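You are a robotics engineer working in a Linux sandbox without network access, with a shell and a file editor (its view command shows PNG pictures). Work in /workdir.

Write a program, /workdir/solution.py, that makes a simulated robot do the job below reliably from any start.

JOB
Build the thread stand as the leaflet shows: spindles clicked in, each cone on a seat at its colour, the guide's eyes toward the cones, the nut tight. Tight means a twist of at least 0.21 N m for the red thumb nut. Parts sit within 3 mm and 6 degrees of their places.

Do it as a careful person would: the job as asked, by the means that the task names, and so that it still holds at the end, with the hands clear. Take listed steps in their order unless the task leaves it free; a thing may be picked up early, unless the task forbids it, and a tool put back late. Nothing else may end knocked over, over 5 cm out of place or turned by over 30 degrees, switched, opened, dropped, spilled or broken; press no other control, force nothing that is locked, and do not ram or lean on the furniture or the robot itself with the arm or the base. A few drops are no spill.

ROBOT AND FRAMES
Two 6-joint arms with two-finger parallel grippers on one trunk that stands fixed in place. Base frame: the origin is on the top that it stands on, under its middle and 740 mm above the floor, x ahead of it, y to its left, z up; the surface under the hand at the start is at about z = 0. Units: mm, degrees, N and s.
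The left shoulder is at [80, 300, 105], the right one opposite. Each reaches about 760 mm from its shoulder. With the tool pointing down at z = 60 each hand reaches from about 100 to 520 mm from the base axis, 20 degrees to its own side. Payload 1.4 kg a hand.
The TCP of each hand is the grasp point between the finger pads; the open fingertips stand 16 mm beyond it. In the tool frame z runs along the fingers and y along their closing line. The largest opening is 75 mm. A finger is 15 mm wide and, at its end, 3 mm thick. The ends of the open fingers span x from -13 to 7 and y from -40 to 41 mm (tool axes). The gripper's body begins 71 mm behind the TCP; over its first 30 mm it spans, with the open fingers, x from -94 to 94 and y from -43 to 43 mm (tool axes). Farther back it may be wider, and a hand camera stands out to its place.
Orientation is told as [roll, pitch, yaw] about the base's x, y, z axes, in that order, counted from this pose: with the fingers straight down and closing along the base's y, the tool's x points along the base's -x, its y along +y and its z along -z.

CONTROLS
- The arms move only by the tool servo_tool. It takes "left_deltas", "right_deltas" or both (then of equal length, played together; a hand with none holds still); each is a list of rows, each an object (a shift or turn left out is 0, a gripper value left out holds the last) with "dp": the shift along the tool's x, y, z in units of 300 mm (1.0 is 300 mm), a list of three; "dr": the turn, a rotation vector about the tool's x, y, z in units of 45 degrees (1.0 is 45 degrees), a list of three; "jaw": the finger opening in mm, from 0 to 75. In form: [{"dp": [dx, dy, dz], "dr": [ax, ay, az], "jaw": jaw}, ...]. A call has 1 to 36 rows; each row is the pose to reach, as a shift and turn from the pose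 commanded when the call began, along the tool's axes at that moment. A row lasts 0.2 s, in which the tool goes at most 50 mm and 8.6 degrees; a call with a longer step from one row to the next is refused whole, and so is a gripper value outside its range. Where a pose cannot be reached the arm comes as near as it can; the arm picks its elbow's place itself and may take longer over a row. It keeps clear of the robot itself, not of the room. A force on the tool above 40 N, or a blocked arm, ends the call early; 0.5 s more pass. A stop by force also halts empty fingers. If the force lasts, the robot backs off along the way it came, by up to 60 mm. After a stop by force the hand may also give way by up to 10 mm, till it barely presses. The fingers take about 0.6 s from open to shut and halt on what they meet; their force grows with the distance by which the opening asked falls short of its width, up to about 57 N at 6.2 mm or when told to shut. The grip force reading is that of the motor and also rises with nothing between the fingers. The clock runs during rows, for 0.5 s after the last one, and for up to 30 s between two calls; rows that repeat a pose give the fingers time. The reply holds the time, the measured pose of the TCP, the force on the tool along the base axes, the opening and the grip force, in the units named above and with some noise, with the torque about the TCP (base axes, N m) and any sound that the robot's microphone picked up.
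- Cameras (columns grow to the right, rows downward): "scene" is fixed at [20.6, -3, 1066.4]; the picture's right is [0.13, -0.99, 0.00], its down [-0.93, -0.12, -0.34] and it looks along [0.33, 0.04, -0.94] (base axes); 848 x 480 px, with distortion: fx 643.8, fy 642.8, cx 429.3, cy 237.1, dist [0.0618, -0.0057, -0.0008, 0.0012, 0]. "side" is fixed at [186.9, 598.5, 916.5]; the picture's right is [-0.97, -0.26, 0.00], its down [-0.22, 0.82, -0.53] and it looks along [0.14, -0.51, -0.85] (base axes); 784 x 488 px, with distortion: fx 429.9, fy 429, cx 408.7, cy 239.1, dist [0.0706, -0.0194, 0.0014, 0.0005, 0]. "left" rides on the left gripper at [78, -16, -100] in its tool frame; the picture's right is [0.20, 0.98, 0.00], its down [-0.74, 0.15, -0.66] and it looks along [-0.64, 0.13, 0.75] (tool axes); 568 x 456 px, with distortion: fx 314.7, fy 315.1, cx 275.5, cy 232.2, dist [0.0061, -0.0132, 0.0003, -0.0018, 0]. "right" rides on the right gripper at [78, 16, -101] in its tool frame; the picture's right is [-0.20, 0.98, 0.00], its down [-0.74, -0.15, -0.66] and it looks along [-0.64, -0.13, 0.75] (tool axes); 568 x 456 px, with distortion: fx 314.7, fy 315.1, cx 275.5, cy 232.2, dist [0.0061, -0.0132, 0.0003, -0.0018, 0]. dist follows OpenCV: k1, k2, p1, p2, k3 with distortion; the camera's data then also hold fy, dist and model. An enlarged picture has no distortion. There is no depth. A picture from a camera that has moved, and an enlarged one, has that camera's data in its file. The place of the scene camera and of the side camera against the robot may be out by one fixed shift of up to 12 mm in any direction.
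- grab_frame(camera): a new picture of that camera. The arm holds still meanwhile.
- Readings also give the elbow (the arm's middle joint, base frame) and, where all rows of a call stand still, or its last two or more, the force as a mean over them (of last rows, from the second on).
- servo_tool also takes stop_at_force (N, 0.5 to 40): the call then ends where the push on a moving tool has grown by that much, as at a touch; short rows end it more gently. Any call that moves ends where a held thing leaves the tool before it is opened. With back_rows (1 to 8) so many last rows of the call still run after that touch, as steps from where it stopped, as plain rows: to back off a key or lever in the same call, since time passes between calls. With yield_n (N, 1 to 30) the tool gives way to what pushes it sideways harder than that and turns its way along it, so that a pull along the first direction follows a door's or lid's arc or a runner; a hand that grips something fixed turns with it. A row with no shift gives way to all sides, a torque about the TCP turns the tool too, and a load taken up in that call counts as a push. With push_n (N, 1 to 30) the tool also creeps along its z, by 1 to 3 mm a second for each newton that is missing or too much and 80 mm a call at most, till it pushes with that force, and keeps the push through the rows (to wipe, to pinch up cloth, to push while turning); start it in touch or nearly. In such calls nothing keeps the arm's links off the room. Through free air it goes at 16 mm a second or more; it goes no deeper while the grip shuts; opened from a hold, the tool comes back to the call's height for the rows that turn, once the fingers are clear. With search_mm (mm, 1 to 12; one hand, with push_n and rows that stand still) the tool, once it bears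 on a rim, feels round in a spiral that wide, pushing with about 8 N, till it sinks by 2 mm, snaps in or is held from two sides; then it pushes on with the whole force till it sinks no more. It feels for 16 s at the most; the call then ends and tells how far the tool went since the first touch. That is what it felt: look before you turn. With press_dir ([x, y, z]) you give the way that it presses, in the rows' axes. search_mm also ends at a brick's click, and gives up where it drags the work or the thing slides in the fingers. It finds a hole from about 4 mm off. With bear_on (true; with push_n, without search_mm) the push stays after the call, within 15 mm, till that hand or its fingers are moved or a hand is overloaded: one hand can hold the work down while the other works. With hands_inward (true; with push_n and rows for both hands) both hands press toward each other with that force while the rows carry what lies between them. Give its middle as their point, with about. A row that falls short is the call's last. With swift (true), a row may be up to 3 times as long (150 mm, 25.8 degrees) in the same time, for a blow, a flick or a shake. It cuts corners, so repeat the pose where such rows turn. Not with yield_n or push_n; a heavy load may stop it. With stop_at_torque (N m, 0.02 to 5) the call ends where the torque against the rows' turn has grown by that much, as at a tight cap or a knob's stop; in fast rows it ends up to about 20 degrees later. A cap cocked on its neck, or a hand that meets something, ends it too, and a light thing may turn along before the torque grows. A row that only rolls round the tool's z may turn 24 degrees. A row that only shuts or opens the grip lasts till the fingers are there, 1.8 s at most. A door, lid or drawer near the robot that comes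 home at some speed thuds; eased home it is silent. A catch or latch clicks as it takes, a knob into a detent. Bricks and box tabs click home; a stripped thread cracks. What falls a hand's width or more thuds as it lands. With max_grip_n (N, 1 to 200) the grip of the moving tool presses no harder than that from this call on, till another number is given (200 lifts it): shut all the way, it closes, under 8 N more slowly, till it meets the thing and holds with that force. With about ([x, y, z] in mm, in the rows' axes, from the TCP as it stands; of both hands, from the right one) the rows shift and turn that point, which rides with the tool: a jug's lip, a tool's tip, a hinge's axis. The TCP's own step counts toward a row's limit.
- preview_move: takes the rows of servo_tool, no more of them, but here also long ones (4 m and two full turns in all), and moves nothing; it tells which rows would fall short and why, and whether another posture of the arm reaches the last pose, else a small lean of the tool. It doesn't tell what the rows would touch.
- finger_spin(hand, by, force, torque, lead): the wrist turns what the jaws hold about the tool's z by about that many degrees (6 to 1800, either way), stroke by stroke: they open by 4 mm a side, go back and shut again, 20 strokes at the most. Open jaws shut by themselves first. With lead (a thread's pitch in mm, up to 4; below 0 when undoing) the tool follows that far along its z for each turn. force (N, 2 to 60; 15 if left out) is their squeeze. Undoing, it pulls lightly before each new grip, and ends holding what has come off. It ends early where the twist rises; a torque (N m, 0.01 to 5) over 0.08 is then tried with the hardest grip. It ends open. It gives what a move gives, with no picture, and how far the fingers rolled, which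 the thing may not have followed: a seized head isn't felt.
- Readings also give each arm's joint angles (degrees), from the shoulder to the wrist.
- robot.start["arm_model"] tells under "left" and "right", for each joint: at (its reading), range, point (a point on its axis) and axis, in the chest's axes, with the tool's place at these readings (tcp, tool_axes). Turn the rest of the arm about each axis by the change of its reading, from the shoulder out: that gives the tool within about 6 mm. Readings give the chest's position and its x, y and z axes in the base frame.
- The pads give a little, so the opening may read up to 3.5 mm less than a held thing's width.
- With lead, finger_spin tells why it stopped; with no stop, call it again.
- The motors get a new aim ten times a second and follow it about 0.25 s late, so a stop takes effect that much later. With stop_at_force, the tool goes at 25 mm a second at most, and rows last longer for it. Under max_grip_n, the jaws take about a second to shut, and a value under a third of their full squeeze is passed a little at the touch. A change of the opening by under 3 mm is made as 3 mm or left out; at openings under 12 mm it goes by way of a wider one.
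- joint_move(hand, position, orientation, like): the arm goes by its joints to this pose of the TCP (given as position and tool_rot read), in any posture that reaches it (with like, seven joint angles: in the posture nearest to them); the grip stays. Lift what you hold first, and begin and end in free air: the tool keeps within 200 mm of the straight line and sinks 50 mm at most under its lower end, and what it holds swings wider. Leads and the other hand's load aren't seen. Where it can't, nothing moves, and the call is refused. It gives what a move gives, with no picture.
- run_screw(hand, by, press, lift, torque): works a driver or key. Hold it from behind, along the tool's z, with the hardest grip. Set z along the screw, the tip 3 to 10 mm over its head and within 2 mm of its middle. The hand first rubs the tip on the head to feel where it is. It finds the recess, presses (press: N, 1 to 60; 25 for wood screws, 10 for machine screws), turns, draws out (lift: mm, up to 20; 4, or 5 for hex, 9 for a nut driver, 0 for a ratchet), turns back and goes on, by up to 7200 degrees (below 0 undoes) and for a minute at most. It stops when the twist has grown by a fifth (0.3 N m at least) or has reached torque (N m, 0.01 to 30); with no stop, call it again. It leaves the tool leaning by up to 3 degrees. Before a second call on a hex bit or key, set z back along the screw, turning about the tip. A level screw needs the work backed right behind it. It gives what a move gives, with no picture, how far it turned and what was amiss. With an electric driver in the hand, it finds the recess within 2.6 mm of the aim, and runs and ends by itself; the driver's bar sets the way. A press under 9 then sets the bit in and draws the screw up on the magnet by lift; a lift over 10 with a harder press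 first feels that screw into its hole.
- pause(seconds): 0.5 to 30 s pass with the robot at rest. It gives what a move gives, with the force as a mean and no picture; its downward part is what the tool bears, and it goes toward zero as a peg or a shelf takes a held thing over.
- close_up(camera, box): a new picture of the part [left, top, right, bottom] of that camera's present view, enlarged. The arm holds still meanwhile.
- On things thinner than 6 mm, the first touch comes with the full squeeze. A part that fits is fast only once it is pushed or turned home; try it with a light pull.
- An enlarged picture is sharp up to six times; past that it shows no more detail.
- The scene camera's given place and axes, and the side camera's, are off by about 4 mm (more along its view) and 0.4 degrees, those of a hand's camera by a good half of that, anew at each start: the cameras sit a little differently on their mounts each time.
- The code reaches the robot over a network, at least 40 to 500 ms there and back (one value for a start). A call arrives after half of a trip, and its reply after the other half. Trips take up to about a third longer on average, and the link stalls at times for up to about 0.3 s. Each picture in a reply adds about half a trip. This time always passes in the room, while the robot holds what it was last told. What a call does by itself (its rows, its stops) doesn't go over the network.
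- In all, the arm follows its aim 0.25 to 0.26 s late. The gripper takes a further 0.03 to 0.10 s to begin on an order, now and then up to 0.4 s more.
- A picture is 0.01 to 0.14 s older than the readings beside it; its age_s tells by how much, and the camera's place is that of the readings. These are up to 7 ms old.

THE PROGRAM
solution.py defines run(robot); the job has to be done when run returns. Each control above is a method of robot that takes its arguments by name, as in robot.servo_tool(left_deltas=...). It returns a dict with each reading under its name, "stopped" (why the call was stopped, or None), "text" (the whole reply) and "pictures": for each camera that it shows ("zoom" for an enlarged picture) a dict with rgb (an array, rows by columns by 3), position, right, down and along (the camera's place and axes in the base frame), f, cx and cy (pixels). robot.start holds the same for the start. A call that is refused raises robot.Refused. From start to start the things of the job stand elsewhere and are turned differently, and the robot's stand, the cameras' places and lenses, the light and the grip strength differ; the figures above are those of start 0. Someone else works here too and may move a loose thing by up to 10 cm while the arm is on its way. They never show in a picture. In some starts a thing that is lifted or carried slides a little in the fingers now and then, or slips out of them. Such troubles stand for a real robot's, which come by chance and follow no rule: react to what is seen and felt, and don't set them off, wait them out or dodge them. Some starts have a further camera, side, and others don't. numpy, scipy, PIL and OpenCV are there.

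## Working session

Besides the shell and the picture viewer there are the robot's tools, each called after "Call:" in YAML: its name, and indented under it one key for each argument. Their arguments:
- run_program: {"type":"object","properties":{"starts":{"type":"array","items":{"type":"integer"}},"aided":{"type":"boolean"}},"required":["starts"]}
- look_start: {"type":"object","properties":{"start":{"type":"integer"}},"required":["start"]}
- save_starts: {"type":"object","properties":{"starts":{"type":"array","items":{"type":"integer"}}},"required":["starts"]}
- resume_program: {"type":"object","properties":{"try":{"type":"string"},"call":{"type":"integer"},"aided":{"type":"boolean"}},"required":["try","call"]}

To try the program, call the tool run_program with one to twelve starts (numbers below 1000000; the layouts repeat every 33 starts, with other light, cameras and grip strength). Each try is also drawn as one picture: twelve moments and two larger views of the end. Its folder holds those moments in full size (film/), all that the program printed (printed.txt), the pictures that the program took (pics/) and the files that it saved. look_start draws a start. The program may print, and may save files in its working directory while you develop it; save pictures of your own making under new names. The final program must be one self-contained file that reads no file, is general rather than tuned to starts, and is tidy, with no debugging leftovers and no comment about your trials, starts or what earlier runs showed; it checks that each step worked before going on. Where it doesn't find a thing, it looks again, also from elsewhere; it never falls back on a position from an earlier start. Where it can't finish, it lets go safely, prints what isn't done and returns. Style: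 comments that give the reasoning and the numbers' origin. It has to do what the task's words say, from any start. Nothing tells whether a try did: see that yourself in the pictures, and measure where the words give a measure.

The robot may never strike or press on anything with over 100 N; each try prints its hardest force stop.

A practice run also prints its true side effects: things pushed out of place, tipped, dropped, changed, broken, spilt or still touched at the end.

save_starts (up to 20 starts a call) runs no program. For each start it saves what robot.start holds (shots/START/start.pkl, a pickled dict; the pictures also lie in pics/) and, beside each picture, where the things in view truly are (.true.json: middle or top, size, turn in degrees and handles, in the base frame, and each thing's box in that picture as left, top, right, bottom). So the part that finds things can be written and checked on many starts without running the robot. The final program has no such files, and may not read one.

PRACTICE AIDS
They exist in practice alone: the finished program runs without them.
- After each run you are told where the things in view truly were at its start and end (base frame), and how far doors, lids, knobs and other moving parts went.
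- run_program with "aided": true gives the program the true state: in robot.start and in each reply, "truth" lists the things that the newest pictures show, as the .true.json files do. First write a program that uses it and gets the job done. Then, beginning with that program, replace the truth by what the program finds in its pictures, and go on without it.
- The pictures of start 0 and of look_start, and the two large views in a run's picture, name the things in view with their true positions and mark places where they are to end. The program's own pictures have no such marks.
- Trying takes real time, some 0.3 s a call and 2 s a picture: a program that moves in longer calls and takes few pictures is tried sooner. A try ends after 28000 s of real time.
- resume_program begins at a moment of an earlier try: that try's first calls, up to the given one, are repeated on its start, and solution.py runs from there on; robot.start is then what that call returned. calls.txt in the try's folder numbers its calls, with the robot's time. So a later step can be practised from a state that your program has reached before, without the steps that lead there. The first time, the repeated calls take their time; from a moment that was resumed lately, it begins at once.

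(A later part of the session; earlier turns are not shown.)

```bash
cd /workdir; cat src/30_vision.py src/40_arm.py
```

```text
# ----------------------------------------------------------------------------------------------
# Vision: shapes are laid over the pictures and moved till their edges meet the pictures' edges.
# ----------------------------------------------------------------------------------------------
MATCH = 0.42  # the least share of an outline on edges; chance gives up to a third, a sharp picture 0.9
# A thin rod fits on any pair of straight edges, while bar and mast have edges of little contrast.
SURE = {SPINDLE: 0.6, CONE: 0.5, SEAT: 0.5, NUT: 0.5, MAST: MATCH, BAR: MATCH}


def camera_pose(picture):
    axes = np.stack([picture["right"], picture["down"], picture["along"]], 1)
    return pose(Rotation.from_matrix(axes).as_rotvec(), picture["position"])


class Lens:
    def __init__(self, picture):
        self.focal = np.array([picture["f"], picture.get("fy", picture["f"])])
        # cx and cy count from the picture's corner, array indices from the first pixel's middle.
        self.centre = np.array([picture["cx"], picture["cy"]]) - 0.5
        self.dist = picture.get("dist", np.zeros(5))
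        self.size = np.array(picture["rgb"].shape[1::-1])

    def project(self, local):
        depth = np.maximum(local[..., 2], 1e-3)
        x, y = np.clip(local[..., 0] / depth, -3, 3), np.clip(local[..., 1] / depth, -3, 3)
        k1, k2, p1, p2 = self.dist[:4]
        r2 = np.minimum(x * x + y * y, 2.5)
        gain = 1 + k1 * r2 + k2 * r2 * r2
        return np.stack([x * gain + 2 * p1 * x * y + p2 * (r2 + 2 * x * x),
                         y * gain + p1 * (r2 + 2 * y * y) + 2 * p2 * x * y], -1) * self.focal + self.centre

    def holds(self, pixels, border=3):
        return ((pixels > border) & (pixels < self.size - 1 - border)).all(-1)


class View:
    """A picture, its camera (a Thing without shape), and the things that may block the sight."""

    def __init__(self, picture, camera, blockers=()):
        self.lens, self.camera, self.blockers = Lens(picture), camera, list(blockers)
        self.image = cv2.GaussianBlur(picture["rgb"].astype(np.float32), (0, 0), 0.7)
        self.maps, self.ignored = {}, np.zeros(self.image.shape[:2], np.uint8)

    def project(self, points):
        T = self.camera.T
        return self.lens.project((points - T[:3, 3]) @ T[:3, :3])

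    def scale(self, point):
        """Pixels to the mm at this point."""
        T = self.camera.T
        return self.lens.focal[0] / max((point - T[:3, 3]) @ T[:3, 2], 30)

    def sample(self, pixels, image=None):
        pixels = pixels.astype(np.float32)
        return cv2.remap(self.image if image is None else image, pixels[..., 0], pixels[..., 1],
                         cv2.INTER_LINEAR, borderMode=cv2.BORDER_REPLICATE)

    def sees(self, points, others=()):
        pixels = self.project(points)
        seen = self.lens.holds(pixels) & (apply(inv(self.camera.T), points)[:, 2] > 0)
        seen[seen] = self.ignored[tuple(pixels[seen].astype(int).T[::-1])] == 0
        seen[seen] = ~hidden(points[seen], self.camera.T[:3, 3], [*self.blockers, *others])
        return seen

    def ignore(self, things, ignored=1):
        """Leaves out the pixels that show these things, and three more all round."""
        for thing in things:
            for solid in thing.shape.solids:
                hull = cv2.convexHull(self.project(apply(thing.T, solid.corners)).astype(np.int32))
                cv2.fillConvexPoly(self.ignored, hull, ignored)
                cv2.polylines(self.ignored, [hull], True, ignored, 7)

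    def outline(self, thing, others=(), whole=False):
        """The thing's visible edge samples: points, pixels, outward normals and inner colours."""
        rows = thing.shape.edges(apply(inv(thing.T), self.camera.T[:3, 3]))
        if not whole:
            rows = rows[self.sees(apply(thing.T, rows[:, :3]), [o for o in others if o is not thing])]
        points = apply(thing.T, rows[:, :3])
        pixels = self.project(points)
        along, outward = (self.project(apply(thing.T, rows[:, :3] + 0.2 * rows[:, k:k + 3])) - pixels
                          for k in (3, 6))
        normals = unit(along)[:, ::-1] * (-1, 1)
        breadth = (normals * outward).sum(1) / (0.2 * self.scale(thing.middle()))
        # A face that is seen edge-on does not show its colour.
        keep = whole | (np.abs(breadth) > 0.18) | ~rows[:, 9:].any(1)
        return points[keep], pixels[keep], (normals * np.sign(breadth + 1e-9)[:, None])[keep], rows[keep, 9:]

    def find_edges(self, pixels, normals, colours, reach):
        """For each sample, how many pixels outward its edge lies; NaN where there is none."""
        steps = np.arange(-reach - 1, reach + 1.01, 0.5)
        rays = pixels[:, None] + normals[:, None] * steps[:, None]
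        sideways = (normals[:, ::-1] * (-1, 1))[:, None]
        profile = sum(self.sample(rays + sideways * k) for k in (-1.5, 0, 1.5)) / 3
        fall = profile[:, :-2] - profile[:, 2:]
        strength = np.where(colours.any(1)[:, None], np.einsum("nsc,nc->ns", fall, colours),
                            np.linalg.norm(fall, axis=2) / 3 ** 0.5)
        before, here, after = strength[:, :-2], strength[:, 1:-1], strength[:, 2:]
        steps = steps[2:-2]
        # 2.5 grey levels to the pixel stand clear of the cameras' grain.
        merit = ((here >= after) & (here > before) & (here > 2.5)) * np.sqrt(np.abs(here))
        merit = merit * np.exp(-(steps / reach) ** 2)
        pick = np.arange(len(pixels)), merit.argmax(1)
        bend = np.minimum(before[pick] - 2 * here[pick] + after[pick], -1e-6)
        offset = steps[pick[1]] + 0.25 * (before[pick] - after[pick]) / bend
        return np.where(merit[pick] > 0, offset, np.nan)

    def edge_maps(self, slack):
        """For eight directions: is there such an edge within slack pixels (0 to 1)?"""
        if slack not in self.maps:
            smooth = cv2.GaussianBlur(self.image, (0, 0), 1.0)
            gx, gy = (cv2.Sobel(smooth, cv2.CV_32F, i, 1 - i) / 8 for i in (1, 0))
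            total = np.sqrt((gx * gx + gy * gy).mean(2)) + 1e-6
            disc = cv2.getStructuringElement(cv2.MORPH_ELLIPSE, (2 * slack + 1,) * 2)
            maps = []
            for a in np.arange(8) * np.pi / 8:
                across = np.sqrt(((gx * float(np.cos(a)) + gy * float(np.sin(a))) ** 2).mean(2))
                found = (across / total) ** 8 * across ** 2 / (across ** 2 + 2.5 ** 2)
                maps.append(cv2.GaussianBlur(cv2.dilate(found, disc), (0, 0), 0.5 + slack / 2))
            self.maps[slack] = np.array(maps, np.float16)
        return self.maps[slack]


def hidden(points, eye, things):
    """Which points lie behind one of the things, with 1.5 mm to spare round their outlines."""
    result = np.zeros(len(points), bool)
    rays = unit(eye - points)
    for thing in things:
        offset = thing.middle() - eye
        near = np.flatnonzero(~result & (offset @ offset - (rays @ offset) ** 2 < (thing.size() / 2 + 3) ** 2))
        if len(near):
            # The rays start a little off the points, so that a thing does not hide what stands on it.
            back = inv(thing.T)
            result[near] = (thing.shape.hides(apply(back, points[near] + 6 * rays[near]), apply(back, eye), 1.5)
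                            | (thing.shape.gap(apply(back, points[near] + 2 * rays[near])) < -0.5))
    return result


def sweep(views, thing, turns, reach, step, others=(), axes=np.eye(3)[:2]):
    """Moves a thing to the best of many poses: each of the turns (poses in the thing's frame),
    shifted by up to reach along the axes. Returns the share of its outline that found edges."""
    ticks = np.arange(-(reach // step), reach // step + 1) * step
    shifts = np.array(list(itertools.product(ticks, repeat=len(axes)))) @ np.asarray(axes)
    best = (-1.0, thing.T)
    for T in [thing.T @ change for change in turns]:
        total, count = np.zeros(len(shifts)), 0
        for view in views:
            points, _, normals, _ = view.outline(thing.at(T), [o for o in others if o is not thing])
            keep = slice(None, None, len(points) // 120 + 1)
            points, normals = points[keep], normals[keep]
            if len(points) < 10:
                continue
            maps = view.edge_maps(int(np.ceil(0.5 * step * view.scale(points.mean(0)))))
            bins = np.round(np.arctan2(normals[:, 1], normals[:, 0]) / np.pi * 8).astype(int) % 8
            pixels = view.project(points + shifts[:, None])
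            u, v = np.moveaxis(np.clip(pixels + 0.5, 0, view.lens.size - 1).astype(int), -1, 0)
            total += np.where(view.lens.holds(pixels), maps[bins, v, u], 0.25).sum(1, float)
            count += len(points)
        # Where the edges leave a choice, as along a bar, the smaller shift wins.
        scores = total / max(count, 1) - 0.02 * (shifts ** 2).sum(1) / reach ** 2
        if scores.max() > best[0]:
            best = (scores.max(), shift(shifts[scores.argmax()]) @ T)
    thing.T = best[1]
    return best[0]


def home_in(views, thing, reach, others):
    """Sweeps a thing that lies on the table by up to reach mm, and a long one through as much
    of a turn at its ends. The bar's long edges fit anywhere along it, so that way is tried farther."""
    angles = np.arange(-3, 4) * 0.5 * reach / thing.size() if thing.size() > 90 else [0]
    sweep(views, thing, inv(thing.T) @ [nudged(thing.T, np.r_[UP * angle, 0, 0, 0]) for angle in angles],
          reach, max(reach / 6, 1), others)
    if thing.shape is BAR:
        sweep(views, thing, KEYED, 8 * reach, 2, others, [unit(thing.T[:3, 0] * (1, 1, 0))])


def across_sight(view, point):
    """Two directions square to the line of sight."""
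    ray = unit(point - view.camera.T[:3, 3])
    first = unit(np.cross(view.camera.T[:3, 1], ray))
    return np.array([first, np.cross(ray, first)])


def align(views, things, point, reach, others):
    """Finds each thing in each picture by itself, then shifts things and cameras to agree."""
    free = [t for t in (*things, *(view.camera for view in views)) if t.cov is not None]
    H, g = block_diag(*(inv(t.cov[3:, 3:]) for t in free)), np.zeros(3 * len(free))
    for view, thing in itertools.product(views, things):
        trial, across = thing.at(thing.T), across_sight(view, point)
        rest = [t for t in (*things, *others) if t is not thing]
        normals = view.outline(thing, rest)[2]
        if len(normals) > 25 and sweep([view], trial, KEYED, reach, 0.7, rest, across) > 0.4:
            # A sweep is good to half a mm, but edges tell nothing of a shift along them.
            weight = 2 * normals.T @ normals / len(normals) / 0.5 ** 2
            J = np.hstack([across * ((t is thing) - (t is view.camera)) for t in free])
            H += J.T @ weight @ J
            g += J.T @ weight @ across @ (trial.T - thing.T)[:3, 3]
    for t, step in zip(free, np.linalg.solve(H, g).reshape(-1, 3)):
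        t.T = shift(step) @ t.T


def fit(views, things, reach=2.5, others=(), priors=None):
    """Moves the things and cameras that have a covariance till the edges agree.

    reach is how far off (mm) they may be at first. priors gives the poses that the covariances
    refer to, where these differ from the present ones. Each thing is told how many of its samples
    are showing, how many of these are seen on an edge, and that share, its support. All that may
    move get a posterior."""
    free = [t for t in dict.fromkeys([*things, *(v.camera for v in views)]) if t.cov is not None]
    slot = {t: slice(6 * i, 6 * i + 6) for i, t in enumerate(free)}
    prior = {t: (priors or {}).get(t, t.T) for t in free}
    size = 6 * len(free) + len(views)
    bloom = np.zeros(len(views))  # a camera's blur widens bright things by a part of a pixel
    for share in (1, 0.7, 0.45, 0.3, 0.15, 0):
        matches = []
        for k, view in enumerate(views):
            for thing in things:
                points, pixels, normals, colours = view.outline(thing, [*things, *others])
                if len(points):
                    scale = view.scale(points.mean(0))
                    span = max(share * reach * scale, 1.5 + 0.15 * scale)
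                    offsets = view.find_edges(pixels, normals, colours, span)
                    matches.append((k, thing, apply(inv(thing.T), points), normals,
                                    (pixels * normals).sum(1) + offsets, colours.sum(1), span, scale))
        for _ in range(3):
            H, g = np.zeros((size, size)), np.zeros(size)
            H[6 * len(free):, 6 * len(free):] = np.eye(len(views)) / 0.3 ** 2
            g[6 * len(free):] = bloom / 0.3 ** 2
            for t in free:
                H[slot[t], slot[t]] = inv(t.cov)
                g[slot[t]] = inv(t.cov) @ twist_between(prior[t], t.T)
            tally = {thing: np.zeros(2) for thing in things}
            for k, thing, local, normals, goal, polarity, span, scale in matches:
                view, points = views[k], apply(thing.T, local)
                miss = (view.project(points) * normals).sum(1) + bloom[k] * polarity - goal
                miss, found = np.nan_to_num(miss), np.isfinite(miss)
                tally[thing] += (found & (np.abs(miss) < 0.8 + 0.15 * scale)).sum(), len(miss)
                eye, axes = view.camera.T[:3, 3], view.camera.T[:3, :3]
                seen = (points - eye) @ axes
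                pull = np.c_[normals, -(normals * seen[:, :2]).sum(1) / seen[:, 2]] @ axes.T
                pull *= view.lens.focal[0] / seen[:, 2:]
                J = np.zeros((len(points), size))
                J[:, 6 * len(free) + k] = polarity
                for t, sign in ((thing, 1), (view.camera, -1)):
                    if t in slot:
                        J[:, slot[t]] = sign * np.c_[np.cross(points - t.T[:3, 3], pull), pull]
                # Neighbouring samples err alike, so each counts for less than its 0.2 px scatter.
                weight = found / (1 + (miss / (0.3 * span)) ** 2) ** 2 / (0.6 + 0.15 * scale) ** 2
                H += J.T @ (J * weight[:, None])
                g += J.T @ (miss * weight)
            step = -np.linalg.solve(H, g)
            for t in free:
                t.T = nudged(t.T, step[slot[t]])
            bloom += step[6 * len(free):]
    for thing in things:
        thing.seen, thing.showing = map(int, tally[thing])
        thing.support = thing.seen / max(thing.showing, 1)
    for t in free:
        t.posterior = inv(H)[slot[t], slot[t]]


# ----------------------------------------------------------------------------------------------
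# The arms. Joint angles are kept as six radians, signed alike for both arms. The link lengths
# and joint ranges are those of robot.start["arm_model"], turned back to the zero pose.
# ----------------------------------------------------------------------------------------------
TOOL_DOWN = np.diag([-1.0, 1.0, -1.0, 1.0])
LOW = np.array([-148, -88, 17, -88, -88, -118]) * DEG  # the elbow is straight at 14, and must not pass that
HIGH = np.array([148, 118, 175, 88, 88, 118]) * DEG
UPPER_ARM, FOREARM, WRIST, REACH = 264.0, (245.0, 0.0, 60.0), 74.0, (44.0, 0.0, 166.3)
LINK_MASS = (1.5, 1.0, 0.5, 1.1)  # kg, rough: they only scale the sag that is calibrated
STIFFNESS = np.array([80, 80, 80, 25, 10, 10])  # N m a radian, from the force readings in a push
FRICTION = np.array([0.24, 0.5, 0.48, 0.45, 0.42, 0.33]) * DEG  # how far a joint rests behind its aim

# What may differ from the readings, as (usual value, deviation), in mm and degrees: joint zeros,
# the foot's place and tilt, the camera's mount, sag per N m of gravity, and play in the joints.
ERRORS = np.array([(0, 0.6), (0.3, 0.6), (-0.65, 0.7), (0, 3), (0, 1.4), (0, 2.5)]
                  + [(2, 15), (0, 15), (-2, 15), (0, 0.35), (-1, 0.45)] + [(0, 2.3)] * 3 + [(0, 0.22)] * 3
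                  + [(0, 1e-3), (0.05, 0.04), (0.13, 0.07), (0.14, 0.08), (0.5, 0.2), (0, 1e-3)]
                  + [(-0.15, 0.03), (-0.02, 0.02), (0, 0.02), (-0.02, 0.02), (-0.06, 0.03), (-0.02, 0.02)])
HOME = (370, 0, 110)  # from the foot; the readings are zeroed to tell the TCP's place truly there


def links(foot, q):
    """Frames of the six joints and of the TCP; q may hold many postures."""
    q = np.moveaxis(np.asarray(q), -1, 0)
    frames = [foot @ turn(2, q[0])]
    for offset, axis, angle in (((20, 0, 105), 1, q[1]), ((0, 0, UPPER_ARM), 1, q[2] - np.pi / 2),
                                (FOREARM, 1, q[3] - np.pi / 2), ((0, 0, -WRIST), 0, -q[4]),
                                ((0, 0, 0), 2, -q[5])):
        frames.append(frames[-1] @ shift(offset) @ turn(axis, angle))
    return frames + [frames[-1] @ TOOL_DOWN @ shift(REACH)]


def jacobian(frames, point):
    """Rows: turn and shift (mm) of a point on the hand for one radian of each joint."""
    axes = np.stack([frames[j][..., :3, k] * sign for j, (k, sign) in
                     enumerate(((2, 1), (1, 1), (1, 1), (1, 1), (0, -1), (2, -1)))], -2)
    levers = np.stack([point - frame[..., :3, 3] for frame in frames[:6]], -2)
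    return np.swapaxes(np.concatenate([axes, np.cross(axes, levers)], -1), -1, -2)


def gravity(frames):
    """The joints' torque (N m) from the arm's weight."""
    places = [frame[..., :3, 3] for frame in frames]
    centres = [(places[j] + places[j + 1]) / 2 for j in (1, 2, 3)] + [0.7 * places[5] + 0.3 * places[6]]
    return sum(-9.81e-3 * mass * jacobian(frames, centre)[..., 5, :] * (np.arange(6) <= last)
               for mass, centre, last in zip(LINK_MASS, centres, (1, 2, 3, 5)))


def solve_joints(foot, T):
    """Joint angles for TCP poses, NaN where the arm is too short. The last two axes meet in the
    plane of the first four links, so the solution is closed."""
    W = inv(foot) @ T @ shift(np.negative(REACH)) @ TOOL_DOWN
    heading = np.arctan2(W[..., 1, 3], W[..., 0, 3])
    W = turn(2, -heading) @ W
    pitch = np.arctan2(W[..., 0, 2], W[..., 2, 2])
    out = W[..., 0, 3] - 20 + WRIST * np.sin(pitch)
    up = W[..., 2, 3] - 105 + WRIST * np.cos(pitch)
    forearm = np.linalg.norm(FOREARM)
    cosine = (out ** 2 + up ** 2 - UPPER_ARM ** 2 - forearm ** 2) / (2 * UPPER_ARM * forearm)
    bend = np.arccos(np.where(np.abs(cosine) <= 1, cosine, np.nan))
    shoulder = np.arctan2(out, up) - np.arctan2(forearm * np.sin(bend), UPPER_ARM + forearm * np.cos(bend))
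    elbow = bend + np.arctan2(FOREARM[2], FOREARM[0])
    return np.stack([heading, shoulder, elbow, pitch + np.pi - shoulder - elbow,
                     np.arcsin(np.clip(W[..., 1, 2], -1, 1)), -np.arctan2(W[..., 1, 0], W[..., 1, 1])], -1)


def joint_room(q):
    """Degrees to the nearest joint limit; negative where there is no such posture."""
    return np.nan_to_num(np.minimum(q - LOW, HIGH - q).min(-1) / DEG, nan=-99)


def tool_turn(heading, tilt):
    """The tool pointing down, tipped by tilt toward a heading, with its closing line level."""
    return turn(2, heading) @ turn(1, np.negative(tilt)) @ TOOL_DOWN
```

```bash
cd /workdir; cat src/45_armclass.py src/50_cell.py
```

```text
def eased(distance):
    """Shares of a way that is so many full rows long, with a soft start and end."""
    n = int(np.ceil(1.5 * distance)) + 1
    t = np.arange(1, n + 1) / n
    return t * t * (3 - 2 * t)


class Arm:
    """One arm: its readings (q), its command (aim), and the model that tells where it truly is."""

    def __init__(self, cell, name):
        self.cell, self.name = cell, name
        self.side = 1 if name == "right" else -1
        self.foot = shift(*cell.reply["arm_model"][name]["point"][0][:2], 0)
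        self.errors = ERRORS[:, 0].copy()
        self.q = self.aim = solve_joints(self.foot, self.read_pose())
        self.astray = False  # whether the robot's command may differ from the aim
        self.mount = inv(self.read_pose()) @ camera_pose(cell.reply["pictures"][name])
        self.way = np.zeros(6)  # on which side of its play each joint lies, -1 to 1
        self.held = self.in_hand = self.hold = None  # the part, its pose in the tool's frame, the opening

    def reading(self, what):
        return np.array(self.cell.reply[f"{self.name}_{what}"])

    def gape(self):
        return float(self.reading("gripper_width"))

    def read_pose(self):
        turned = Rotation.from_euler("xyz", self.reading("tool_rot"), degrees=True)
        return pose(turned.as_rotvec(), self.reading("position")) @ TOOL_DOWN

    def update(self):
        # The pose is the finer reading, but with the elbow near straight it leaves the joints in
        # doubt. So both count, each by its scatter: 0.05 degrees and 0.1 mm.
        q = (self.reading("joint angles")[[0, 1, 3, 4, 5, 6]] - (0, 0, 0, 0, 90, 0)) * DEG
        q[[0, 4, 5]] *= self.side
        frames, weights = links(self.foot, q), np.repeat([1, 0.05 * DEG / 0.1], 3)
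        J = jacobian(frames, frames[-1][:3, 3]) * weights[:, None]
        q += np.linalg.solve(J.T @ J + np.eye(6), J.T @ (twist_between(frames[-1], self.read_pose()) * weights))
        self.way = np.clip(self.way + (q - self.q) / (0.15 * DEG), -1, 1)
        self.q = q
        if self.held:
            self.held.T = self.tcp() @ self.in_hand

    # The model.
    def true_foot(self, errors):
        return self.foot @ pose((*errors[9:11] * DEG, 0), errors[6:9])

    def bias(self, q, way, errors):
        return (errors[:6] + errors[17:23] * gravity(links(self.foot, q)) + errors[23:] * way) * DEG

    def frames(self, q, way=0, errors=None):
        errors = self.errors if errors is None else errors
        return links(self.true_foot(errors), q + self.bias(q, way, errors))

    def real_shift(self):
        """The real foot does not move: the joints make up most of what the model has as its shift."""
        return shift(-0.6 * self.errors[6:9])

    def true_angles(self, q):
        """The angles that the joints' stops feel."""
        return solve_joints(self.real_shift() @ self.foot, links(self.foot, q)[-1]) + self.errors[:6] * DEG

    def slack(self, q):
        """Degrees to the nearest limit, be it of the readings or a stop 2 degrees beyond it."""
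        return np.minimum(joint_room(q), joint_room(self.true_angles(q)) + 2)

    def lens_mount(self, errors=None):
        errors = self.errors if errors is None else errors
        return shift(errors[11:14]) @ self.mount @ pose(errors[14:17] * DEG)

    def tcp(self):
        return self.frames(self.q, self.way)[-1]

    def joints_for(self, T, way=0):
        """The readings at which the TCP is truly at T."""
        q = solve_joints(self.true_foot(self.errors), T)
        return q - self.bias(q - self.errors[:6] * DEG, way, self.errors)

    def body(self, q=None, opening=None):
        """The hand and the links as things, at present or for many postures. With the arm near
        straight, a small shift of the foot moves the elbow a lot."""
        frames = self.frames(self.q, self.way) if q is None else self.frames(q)
        opening = self.gape() if opening is None else opening
        foot = self.real_shift() @ self.true_foot(self.errors)
        real = np.array(links(foot, solve_joints(foot, frames[-1])))
        real = np.where(np.isnan(real), frames, real)
        return [Thing("hand", hand_shape(2 * round(opening / 2)), frames[-1]),
                Thing("camera", CAMERA_CASE, frames[-1] @ self.lens_mount()),
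                Thing("bracket", BRACKET, frames[-1]),
                *(Thing("link", LINKS[j], real[j]) for j in (3, 2, 1, 0)),
                Thing("foot", KEEP_OUT[0], self.foot)]

    def own_room(self, postures, opening):
        """For each posture, how far the hand and its load keep from the arm's own body and from the
        parked other arm, both truly and by the readings, which the robot goes by. The hand's shape
        is 4 mm on the safe side, which only the other arm needs."""
        parts = [(hand_shape(2 * round(opening / 2)), KEYED[0]), (CAMERA_CASE, self.mount)]
        parts += [(self.held.shape, self.in_hand)] if self.held else []
        other, gaps = self.cell.other(self), []
        for tools in (self.frames(postures)[-1], links(self.foot, postures)[-1]):
            near = (np.linalg.norm(tools[:, :2, 3] - other.foot[:2, 3], axis=1) < 400).any()
            for arm, q, grace in [(self, postures, 4)] + [(other, other.parked(), 0)] * int(near):
                for link, shape in zip([arm.foot, *links(arm.foot, q)], KEEP_OUT):
                    gaps.append(grace + clearance([Thing("part", part, inv(link) @ tools @ T) for part, T in parts],
                                                  [Thing("link", shape, KEYED[0])]))
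        return np.min(gaps, 0)

    def parked(self):
        """High up and turned to its own side, where it is out of the way and of the pictures."""
        heading = -self.side * 50 * DEG
        place = self.foot[:3, 3] + (290 * np.cos(heading), 290 * np.sin(heading), 330)
        return self.joints_for(shift(place) @ tool_turn(heading, 40 * DEG))

    def is_parked(self):
        return np.abs(self.parked() - self.q).max() < 3 * DEG

    # Motion.
    def send(self, aims, jaw=None, **options):
        """Commands these postures, one to a row. A call's rows count from its first pose, so
        20 rows of 8 degrees keep their turn under half a circle."""
        path = np.vstack([self.aim, aims])
        poses = links(self.foot, path)[-1]
        steps = np.linalg.norm(twist_between(poses[:-1], poses[1:]).reshape(-1, 2, 3), axis=2)
        parts = (steps / (8.3 * DEG, 48)).max(1).astype(int) + 1
        aims = [aim for a, b, n in zip(path, path[1:], parts) for aim in np.linspace(a, b, n + 1)[1:]]
        for first in range(0, len(aims), 20):
            batch = np.array(aims[first:first + 20])
            rows = [{"dp": (T[:3, 3] / 300).tolist(),
                     "dr": (Rotation.from_matrix(T[:3, :3]).as_rotvec() / (45 * DEG)).tolist(),
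                     **({} if jaw is None else {"jaw": float(jaw)})}
                    for T in inv(links(self.foot, self.aim)[-1]) @ links(self.foot, batch)[-1]]
            reply = self.cell.call("servo_tool", **{self.name + "_deltas": rows}, **options)
            self.aim = batch[-1]
            stopped = reply["stopped"] or "out of reach" * ("out of reach" in reply["text"])
            if stopped:
                self.aim, self.astray = self.q, True
            if self.astray:
                self.take_up_command()
            # A part that has only swung round between the pads still keeps them apart.
            if self.held and jaw is None and self.gape() < self.hold - 4:
                part, self.held = self.held, None
                raise Lost(part, "has slipped out of the fingers")
            if stopped:
                raise Stopped(f"the {self.name} arm stopped: {stopped}")

    def take_up_command(self):
        """Rows count from the command, which a stop leaves unknown. joint_move sets it anew; where
        that is refused, as close to the other arm, it has to wait till after the next move."""
        q, T = self.q, links(self.foot, self.q)[-1]
        turned = Rotation.from_matrix((T @ TOOL_DOWN)[:3, :3]).as_euler("xyz", degrees=True)
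        with contextlib.suppress(Trouble):
            self.cell.call("joint_move", hand=self.name, position=T[:3, 3].tolist(), orientation=turned.tolist())
            self.aim, self.astray = q, False

    def lead(self, lead, step):
        """How far the command must lead for a step. A joint that goes on keeps its lag; one that
        turns back gets a little less than its usual friction, as falling short is easier to mend."""
        onward = np.maximum(lead * np.sign(step), 0.75 * FRICTION)
        return np.sign(step) * np.where(np.abs(step) > 0.7 * DEG, FRICTION, np.minimum(onward, 2.5 * FRICTION))

    def follow(self, postures, jaw=None, wait=0, **options):
        """Goes through the postures, after some rows' wait for the fingers. Each joint's command
        leads by what its friction takes."""
        lead, resting, aims = self.aim - self.q, self.q, [self.aim] * wait
        for q in postures:
            moving = np.abs(q - resting) > 0.05 * DEG
            lead = np.where(moving, self.lead(lead, q - resting), lead)
            resting = np.where(moving, q, resting)
            aims.append(np.clip(resting + lead, LOW, HIGH))
        self.send(aims + aims[-1:], jaw, **options)

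    def line_to(self, T, pace=25.0):
        """Postures along the straight line to T, up to pace mm apart."""
        start = self.tcp()
        twist = twist_between(start, T)
        rows = max(np.linalg.norm(twist[3:]) / pace, np.linalg.norm(twist[:3]) / (6 * DEG))
        poses = np.array([nudged(start, twist * share) for share in eased(rows)])
        plain = self.joints_for(poses)
        if self.slack(plain).min() < 0.5:
            raise Trouble(f"the {self.name} arm cannot reach along that line")
        steps = np.diff(np.vstack([self.joints_for(start), plain]), axis=0)
        ways = itertools.accumulate(steps, lambda way, step: np.clip(way + step / (0.08 * DEG), -1, 1),
                                    initial=self.way)
        return self.joints_for(poses, np.array(list(ways))[1:])

    def glide(self, T, pace=25.0, jaw=None):
        self.follow(self.line_to(T, pace), jaw)

    def settle(self, T, within=0.5, point=(0, 0, 0)):
        """Brings a point on the hand (tool frame) to within so many mm of its place at T, seen
        from above. The big joints stick and slip by some mm, so the wrist does the last part,
        in those directions in which it has a lever of 100 mm."""
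        for step in range(9):
            here = apply(self.tcp(), point)
            miss = apply(T, point) - here
            lever = jacobian(self.frames(self.q), here)[3:5, 3:5]
            change = np.linalg.pinv(lever, 100 / np.linalg.norm(lever, 2)) @ miss[:2]
            rest = np.linalg.norm(miss[:2] - lever @ change)
            if np.linalg.norm(miss) > 3 or (miss[2] < -1.5 and step < 2) or rest > max(within, 0.8):
                self.glide(T)
            elif np.linalg.norm(lever @ change) > within:
                self.follow([self.q + np.r_[0, 0, 0, change, 0]])
            else:
                break

    def bear(self, T, point, force, torque=(0, 0, 0)):
        """The command at which the hand, held at T, presses on a point with this force (N) and
        torque (N m). Simply aiming deeper would push sideways as well."""
        q = self.joints_for(T)
        J = jacobian(self.frames(q), point)
        return q + (np.dot(torque, J[:3]) + np.dot(force, J[3:]) / 1000) / STIFFNESS

    def ramp(self, aims, step=1.0):
        """Moves the command through these postures, by some degrees a row, and rests."""
        rows = [self.aim]
        for aim in aims:
            rows += list(np.linspace(rows[-1], aim, int(np.abs(aim - rows[-1]).max() / (step * DEG)) + 2)[1:])
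        self.send(rows[1:] + rows[-1:] * 2)

    def jaws(self, opening, rows=4, **options):
        self.send([self.aim] * rows, opening, **options)


# ----------------------------------------------------------------------------------------------
# The cell: both arms, the cameras and all that is known to stand on the table.
# ----------------------------------------------------------------------------------------------
FAR = 45.0  # clearances beyond this all count the same


def clearance(movers, obstacles):
    """The least gap between the movers, which have many poses each, and the obstacles."""
    points = np.concatenate([apply(m.T, m.shape.skin) for m in movers], -2).astype(np.float32)
    gaps = np.full(len(points), FAR)
    low, high = points.min(1), points.max(1)
    for thing in obstacles:
        corners = apply(thing.T, thing.shape.corners)
        lo, hi = corners.min(0) - FAR, corners.max(0) + FAR
        rows = np.flatnonzero(((high > lo) & (low < hi)).all(1))
        row, column = np.nonzero(((points[rows] > lo) & (points[rows] < hi)).all(2))
        if len(row):
            np.minimum.at(gaps, rows[row], thing.shape.gap(apply(inv(thing.T), points[rows[row], column])))
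    return gaps


def canopy(height, with_leaflet=False):
    """Room to keep out of where it is not known what stands there: the table up to some height,
    and the strip beyond the arms' reach in which a leaflet may lean."""
    solids = [box((130, 900), (-900, 900), (0, height))]
    if with_leaflet:
        solids.append(Solid([(x, y, z) for y in (-900, 900) for x, z in ((510, 0), (670, 280), (900, 280), (900, 0))]))
    return Thing("canopy", Shape(solids), np.eye(4))


class Cell:
    def __init__(self, robot):
        self.robot, self.reply = robot, robot.start
        self.random = np.random.default_rng(0)
        self.arms = [Arm(self, "left"), Arm(self, "right")]
        self.fixed = {name: picture for name, picture in robot.start["pictures"].items()
                      if name not in ("left", "right")}
        self.places = {name: camera_pose(picture) for name, picture in self.fixed.items()}
        self.lenses = {name: Lens(picture) for name, picture in robot.start["pictures"].items()}
        self.things, self.tables, self.clicks = [], {}, 0
        # The table, sunk a little as fingertips have to work right on it, and the scene camera's pole.
        self.fixtures = [Thing("table", Shape([box((-500, 1500), (-1500, 1500), (-100, -10))]), np.eye(4)),
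                         Thing("pole", Shape([drum((65, 0), (65, 70)), drum((40, 0), (40, 1000))]), np.eye(4))]
        self.unknown = [canopy(205, True)]
        self.whim = 0.0  # chance in the plans' costs, so that a new attempt differs from one that failed

    def call(self, name, **arguments):
        try:
            reply = getattr(self.robot, name)(**arguments)
        except self.robot.Refused as refusal:
            raise Trouble(f"{name} was refused: {refusal}")
        self.clicks += any(sound in reply["text"].partition("heard")[2] for sound in ("snap", "click"))
        if "left_position" in reply:
            self.reply = reply
            for arm in self.arms:
                arm.update()
        return reply

    def other(self, arm):
        return self.arms[arm is self.arms[0]]

    # Pictures.
    def view(self, eye, about=None, width=None):
        """A picture by an arm or a fixed camera; enlarged if a point and a width (mm) are given."""
        name = eye.name if isinstance(eye, Arm) else eye
        T = eye.tcp() @ eye.lens_mount() if isinstance(eye, Arm) else self.places[name]
        lens = self.lenses[name]
        if about is None:
            picture = self.call("grab_frame", camera=name)["pictures"][name]
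        else:
            local = apply(inv(T), about)
            # Six times is the most that an enlarged picture resolves.
            half = np.clip(width / 2 * lens.focal[0] / max(local[2], 30), lens.size[1] / 12, lens.size[1] / 2)
            half = half * lens.size / lens.size[1]
            middle = np.clip(lens.project(local), half, lens.size - half)
            frame = [int(round(v)) for v in (*(middle - half), *(middle + half))]
            picture = self.call("close_up", camera=name, box=frame)["pictures"]["zoom"]
        return View(picture, Thing(name, None, T), self.blockers(eye))

    def blockers(self, eye):
        return [part for arm in self.arms for part in arm.body()
                if not (arm is eye and part.name in ("camera", "bracket"))] + self.fixtures[1:] * (eye != "scene")

    # Keeping clear.
    def standing(self, *without):
        held = [arm.held for arm in self.arms]
        return [thing for thing in self.things if thing not in held and thing not in without]

    @contextlib.contextmanager
    def avoiding(self, things):
        before, self.unknown = self.unknown, self.unknown + things
        try:
            yield
        finally:
            self.unknown = before

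    def room(self, arm, postures, opening=None, around=None):
        """For each posture, the arm's clearance. Unless the obstacles are given, all count, and
        so does what the arm carries."""
        opening = arm.gape() if opening is None else opening
        hand, camera, bracket, wrist, forearm, upper_arm = arm.body(postures, opening)[:6]
        movers = [hand, camera, bracket]
        if around is None:
            other = self.other(arm)
            around = self.standing() + self.unknown + other.body() + [other.held] * bool(other.held)
            movers += [arm.held.at(hand.T @ arm.in_hand)] if arm.held else []
        # The upper arm begins too low to keep out of all unknown room.
        known, around = [thing for thing in around if thing not in self.unknown], around + self.fixtures
        # The outer links swing and are only roughly known, so they keep 10 mm more.
        return np.min([arm.own_room(postures, opening), clearance(movers, around), clearance([upper_arm], known),
                       clearance([wrist, forearm], around) - 10, clearance([camera], self.fixtures) - 10], 0)

    def raised(self, arm, q, rise):
        """The posture with the hand so much higher; it tips outward where the wrist runs out."""
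        T = arm.frames(q)[-1]
        inward = unit((arm.foot[:3, 3] - T[:3, 3]) * (1, 1, 0))
        for pull in (0, 30, 60, 100, 150):
            high = arm.joints_for(shift(UP * rise + inward * pull) @ T)
            beyond = arm.true_angles(high) - high
            if np.isfinite(beyond).all():
                return np.clip(high, LOW + np.maximum(3 * DEG, DEG - beyond), HIGH - np.maximum(3 * DEG, DEG + beyond))
        return q

    def rows_through(self, arm, corners):
        """Postures along straight lines in joint space, paced to 40 mm and 7 degrees a row."""
        fine = np.vstack([np.linspace(a, b, 30) for a, b in zip(corners, corners[1:])])
        poses = links(arm.foot, fine)[-1]
        steps = twist_between(poses[:-1], poses[1:])
        rows = np.maximum.reduce([np.linalg.norm(steps[:, 3:], axis=1) / 40,
                                  np.linalg.norm(steps[:, :3], axis=1) / (7 * DEG),
                                  np.abs(np.diff(fine, axis=0)).max(1) / (9 * DEG)])
        done = np.r_[0, np.cumsum(rows + 1e-9)]
        # Three rows to speed up and three to slow down.
        speeds = np.minimum(1, np.minimum(*(np.arange(1, int(done[-1]) + 5)[::k] for k in (1, -1))) / 4)
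        marks = np.cumsum(speeds) / speeds.sum() * done[-1]
        return np.stack([np.interp(marks, done, joint) for joint in fine.T], 1)

    def detours(self, arm, goal):
        """Lists of postures on the way to a goal: none, then both ends raised more and more, then
        with a posture in between that is drawn by lot."""
        heights = [arm.frames(q)[-1][2, 3] for q in (arm.q, goal)]
        yield []
        for height in (140, 200, 260, 320, 400):
            yield [self.raised(arm, q, max(height - z, 25)) for q, z in zip((arm.q, goal), heights)]
        vias = self.random.normal((arm.q + goal) / 2, 0.6, (400, 6))
        vias = vias[(arm.slack(vias) > 5) & (links(arm.foot, vias)[-1][:, 2, 3] > 200)]
        for k, via in enumerate(itertools.islice(self.free(arm, vias), 30)):
            rise = (0, 60, 120)[k % 3]
            yield [self.raised(arm, arm.q, rise), via, self.raised(arm, goal, rise)] if rise else [via]

    def route(self, arm, goal, opening=None, tries=36, least=17):
        """Rows to a posture that keep 25 mm from all things, less only near the two ends. Failing
        that, the widest way will do down to so many mm, and a narrow one is taken at half speed."""
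        if arm.slack(goal) < 0:
            return None
        best = (-np.inf, None)
        for tried, detour in enumerate(itertools.islice(self.detours(arm, goal), tries)):
            rows = self.rows_through(arm, [arm.q, *detour, goal])
            path = np.vstack([arm.q, rows])
            checked = np.vstack([path[0], np.stack([(path[1:] + path[:-1]) / 2, path[1:]], 1).reshape(-1, 6)])
            gaps = self.room(arm, checked, opening)
            places = links(arm.foot, checked)[-1][:, :3, 3]
            ends = [gaps[k] - 3 + 0.2 * np.linalg.norm(places - places[k], axis=1) for k in (0, -1)]
            width = 25 + (gaps - np.minimum(np.minimum(*ends), 25)).min()
            if width > best[0]:
                best = (width, rows if width > 17 else checked[1:])
            if best[0] >= (25 if tried < 5 else 20):
                break
        return best[1] if best[0] > least else None

    def travel(self, arm, goal, opening=None):
        rows = self.route(arm, goal, opening, least=12 - 2 * self.whim)
        if rows is None:
            raise Trouble(f"no free way for the {arm.name} arm")
        arm.follow(rows, opening)

    def park(self, arm):
        if not arm.is_parked():
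            self.travel(arm, arm.parked())

    # Looking.
    def outlooks(self, arm, target, distance, elevation, bearing=(-180, 180), count=20000):
        """Postures in which the hand's camera has the target in the half of its picture that
        the fingers leave free. The ranges tell where the camera may be, seen from the target."""
        far = self.random.uniform(*distance, count)
        up, around, roll, pitch, pan = (self.random.uniform(*span, count) * DEG for span in
                                        (elevation, bearing, (-180, 180), (-27, -12), (-20, 20)))
        T = shift(target) @ turn(2, around) @ turn(1, -up - np.pi / 2)
        T[:, :3, 3] -= T[:, :3, 2] * far[:, None]
        postures = arm.joints_for(T @ turn(2, roll) @ turn(1, pan) @ turn(0, pitch) @ inv(arm.lens_mount()))
        postures = postures[(joint_room(postures) > 6) & (np.abs(postures[:, 0]) < 100 * DEG)]
        # Near its own foot the arm would refuse to go on, and its first joint would swing wildly.
        frames = links(arm.foot, postures)
        outside = np.min([np.linalg.norm(T[:, :2, 3] - arm.foot[:2, 3], axis=1) - least for T, least in
                          ((frames[-1], 150), (frames[-1] @ arm.mount, 150), (frames[3], 120))], 0) > 0
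        return postures[outside & (arm.slack(postures) > 6)]

    def sight(self, arm, q, points, things, farthest=np.inf):
        """Which of the points the arm's camera would see from this posture."""
        hand, _, _, *arm_links = arm.body(q)
        T, lens = hand.T @ arm.lens_mount(), self.lenses[arm.name]
        local = apply(inv(T), points)
        seen = lens.holds(lens.project(local), 10) & (local[:, 2] > 0) & (np.linalg.norm(local, axis=1) < farthest)
        seen[seen] = ~hidden(points[seen], T[:3, 3], [hand, *arm_links, *self.other(arm).body(), *things])
        return seen

    def go_and_look(self, arm, postures, points, things, costs=0.0, needed=0.85):
        """Goes to the nearest of the postures that is free and shows the points."""
        costs = costs + np.linalg.norm((postures - arm.q) * (1, 1, 1, 0.7, 0.7, 0.5), axis=1)
        ranked = []
        for q in itertools.islice(self.free(arm, postures[np.argsort(costs)]), 120):
            share = self.sight(arm, q, points, things).mean()
            if share > 0.3:
                ranked.append((-min(share, needed), len(ranked), q))
            if sum(entry[0] == -needed for entry in ranked) == 3:
                break
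        for _, _, q in sorted(ranked)[:6]:
            rows = self.route(arm, q, tries=6)
            if rows is not None:
                arm.follow(rows)
                return True
        return False

    def free(self, arm, postures):
        """Those of the postures, in their order, that keep 20 mm from everything."""
        for first in range(0, len(postures), 40):
            batch = postures[first:first + 40]
            # A camera has no need to dip among the cones.
            above = clearance(arm.body(batch)[:2], [canopy(105)])
            yield from batch[np.minimum(self.room(arm, batch) - 10, above) > 20]
```

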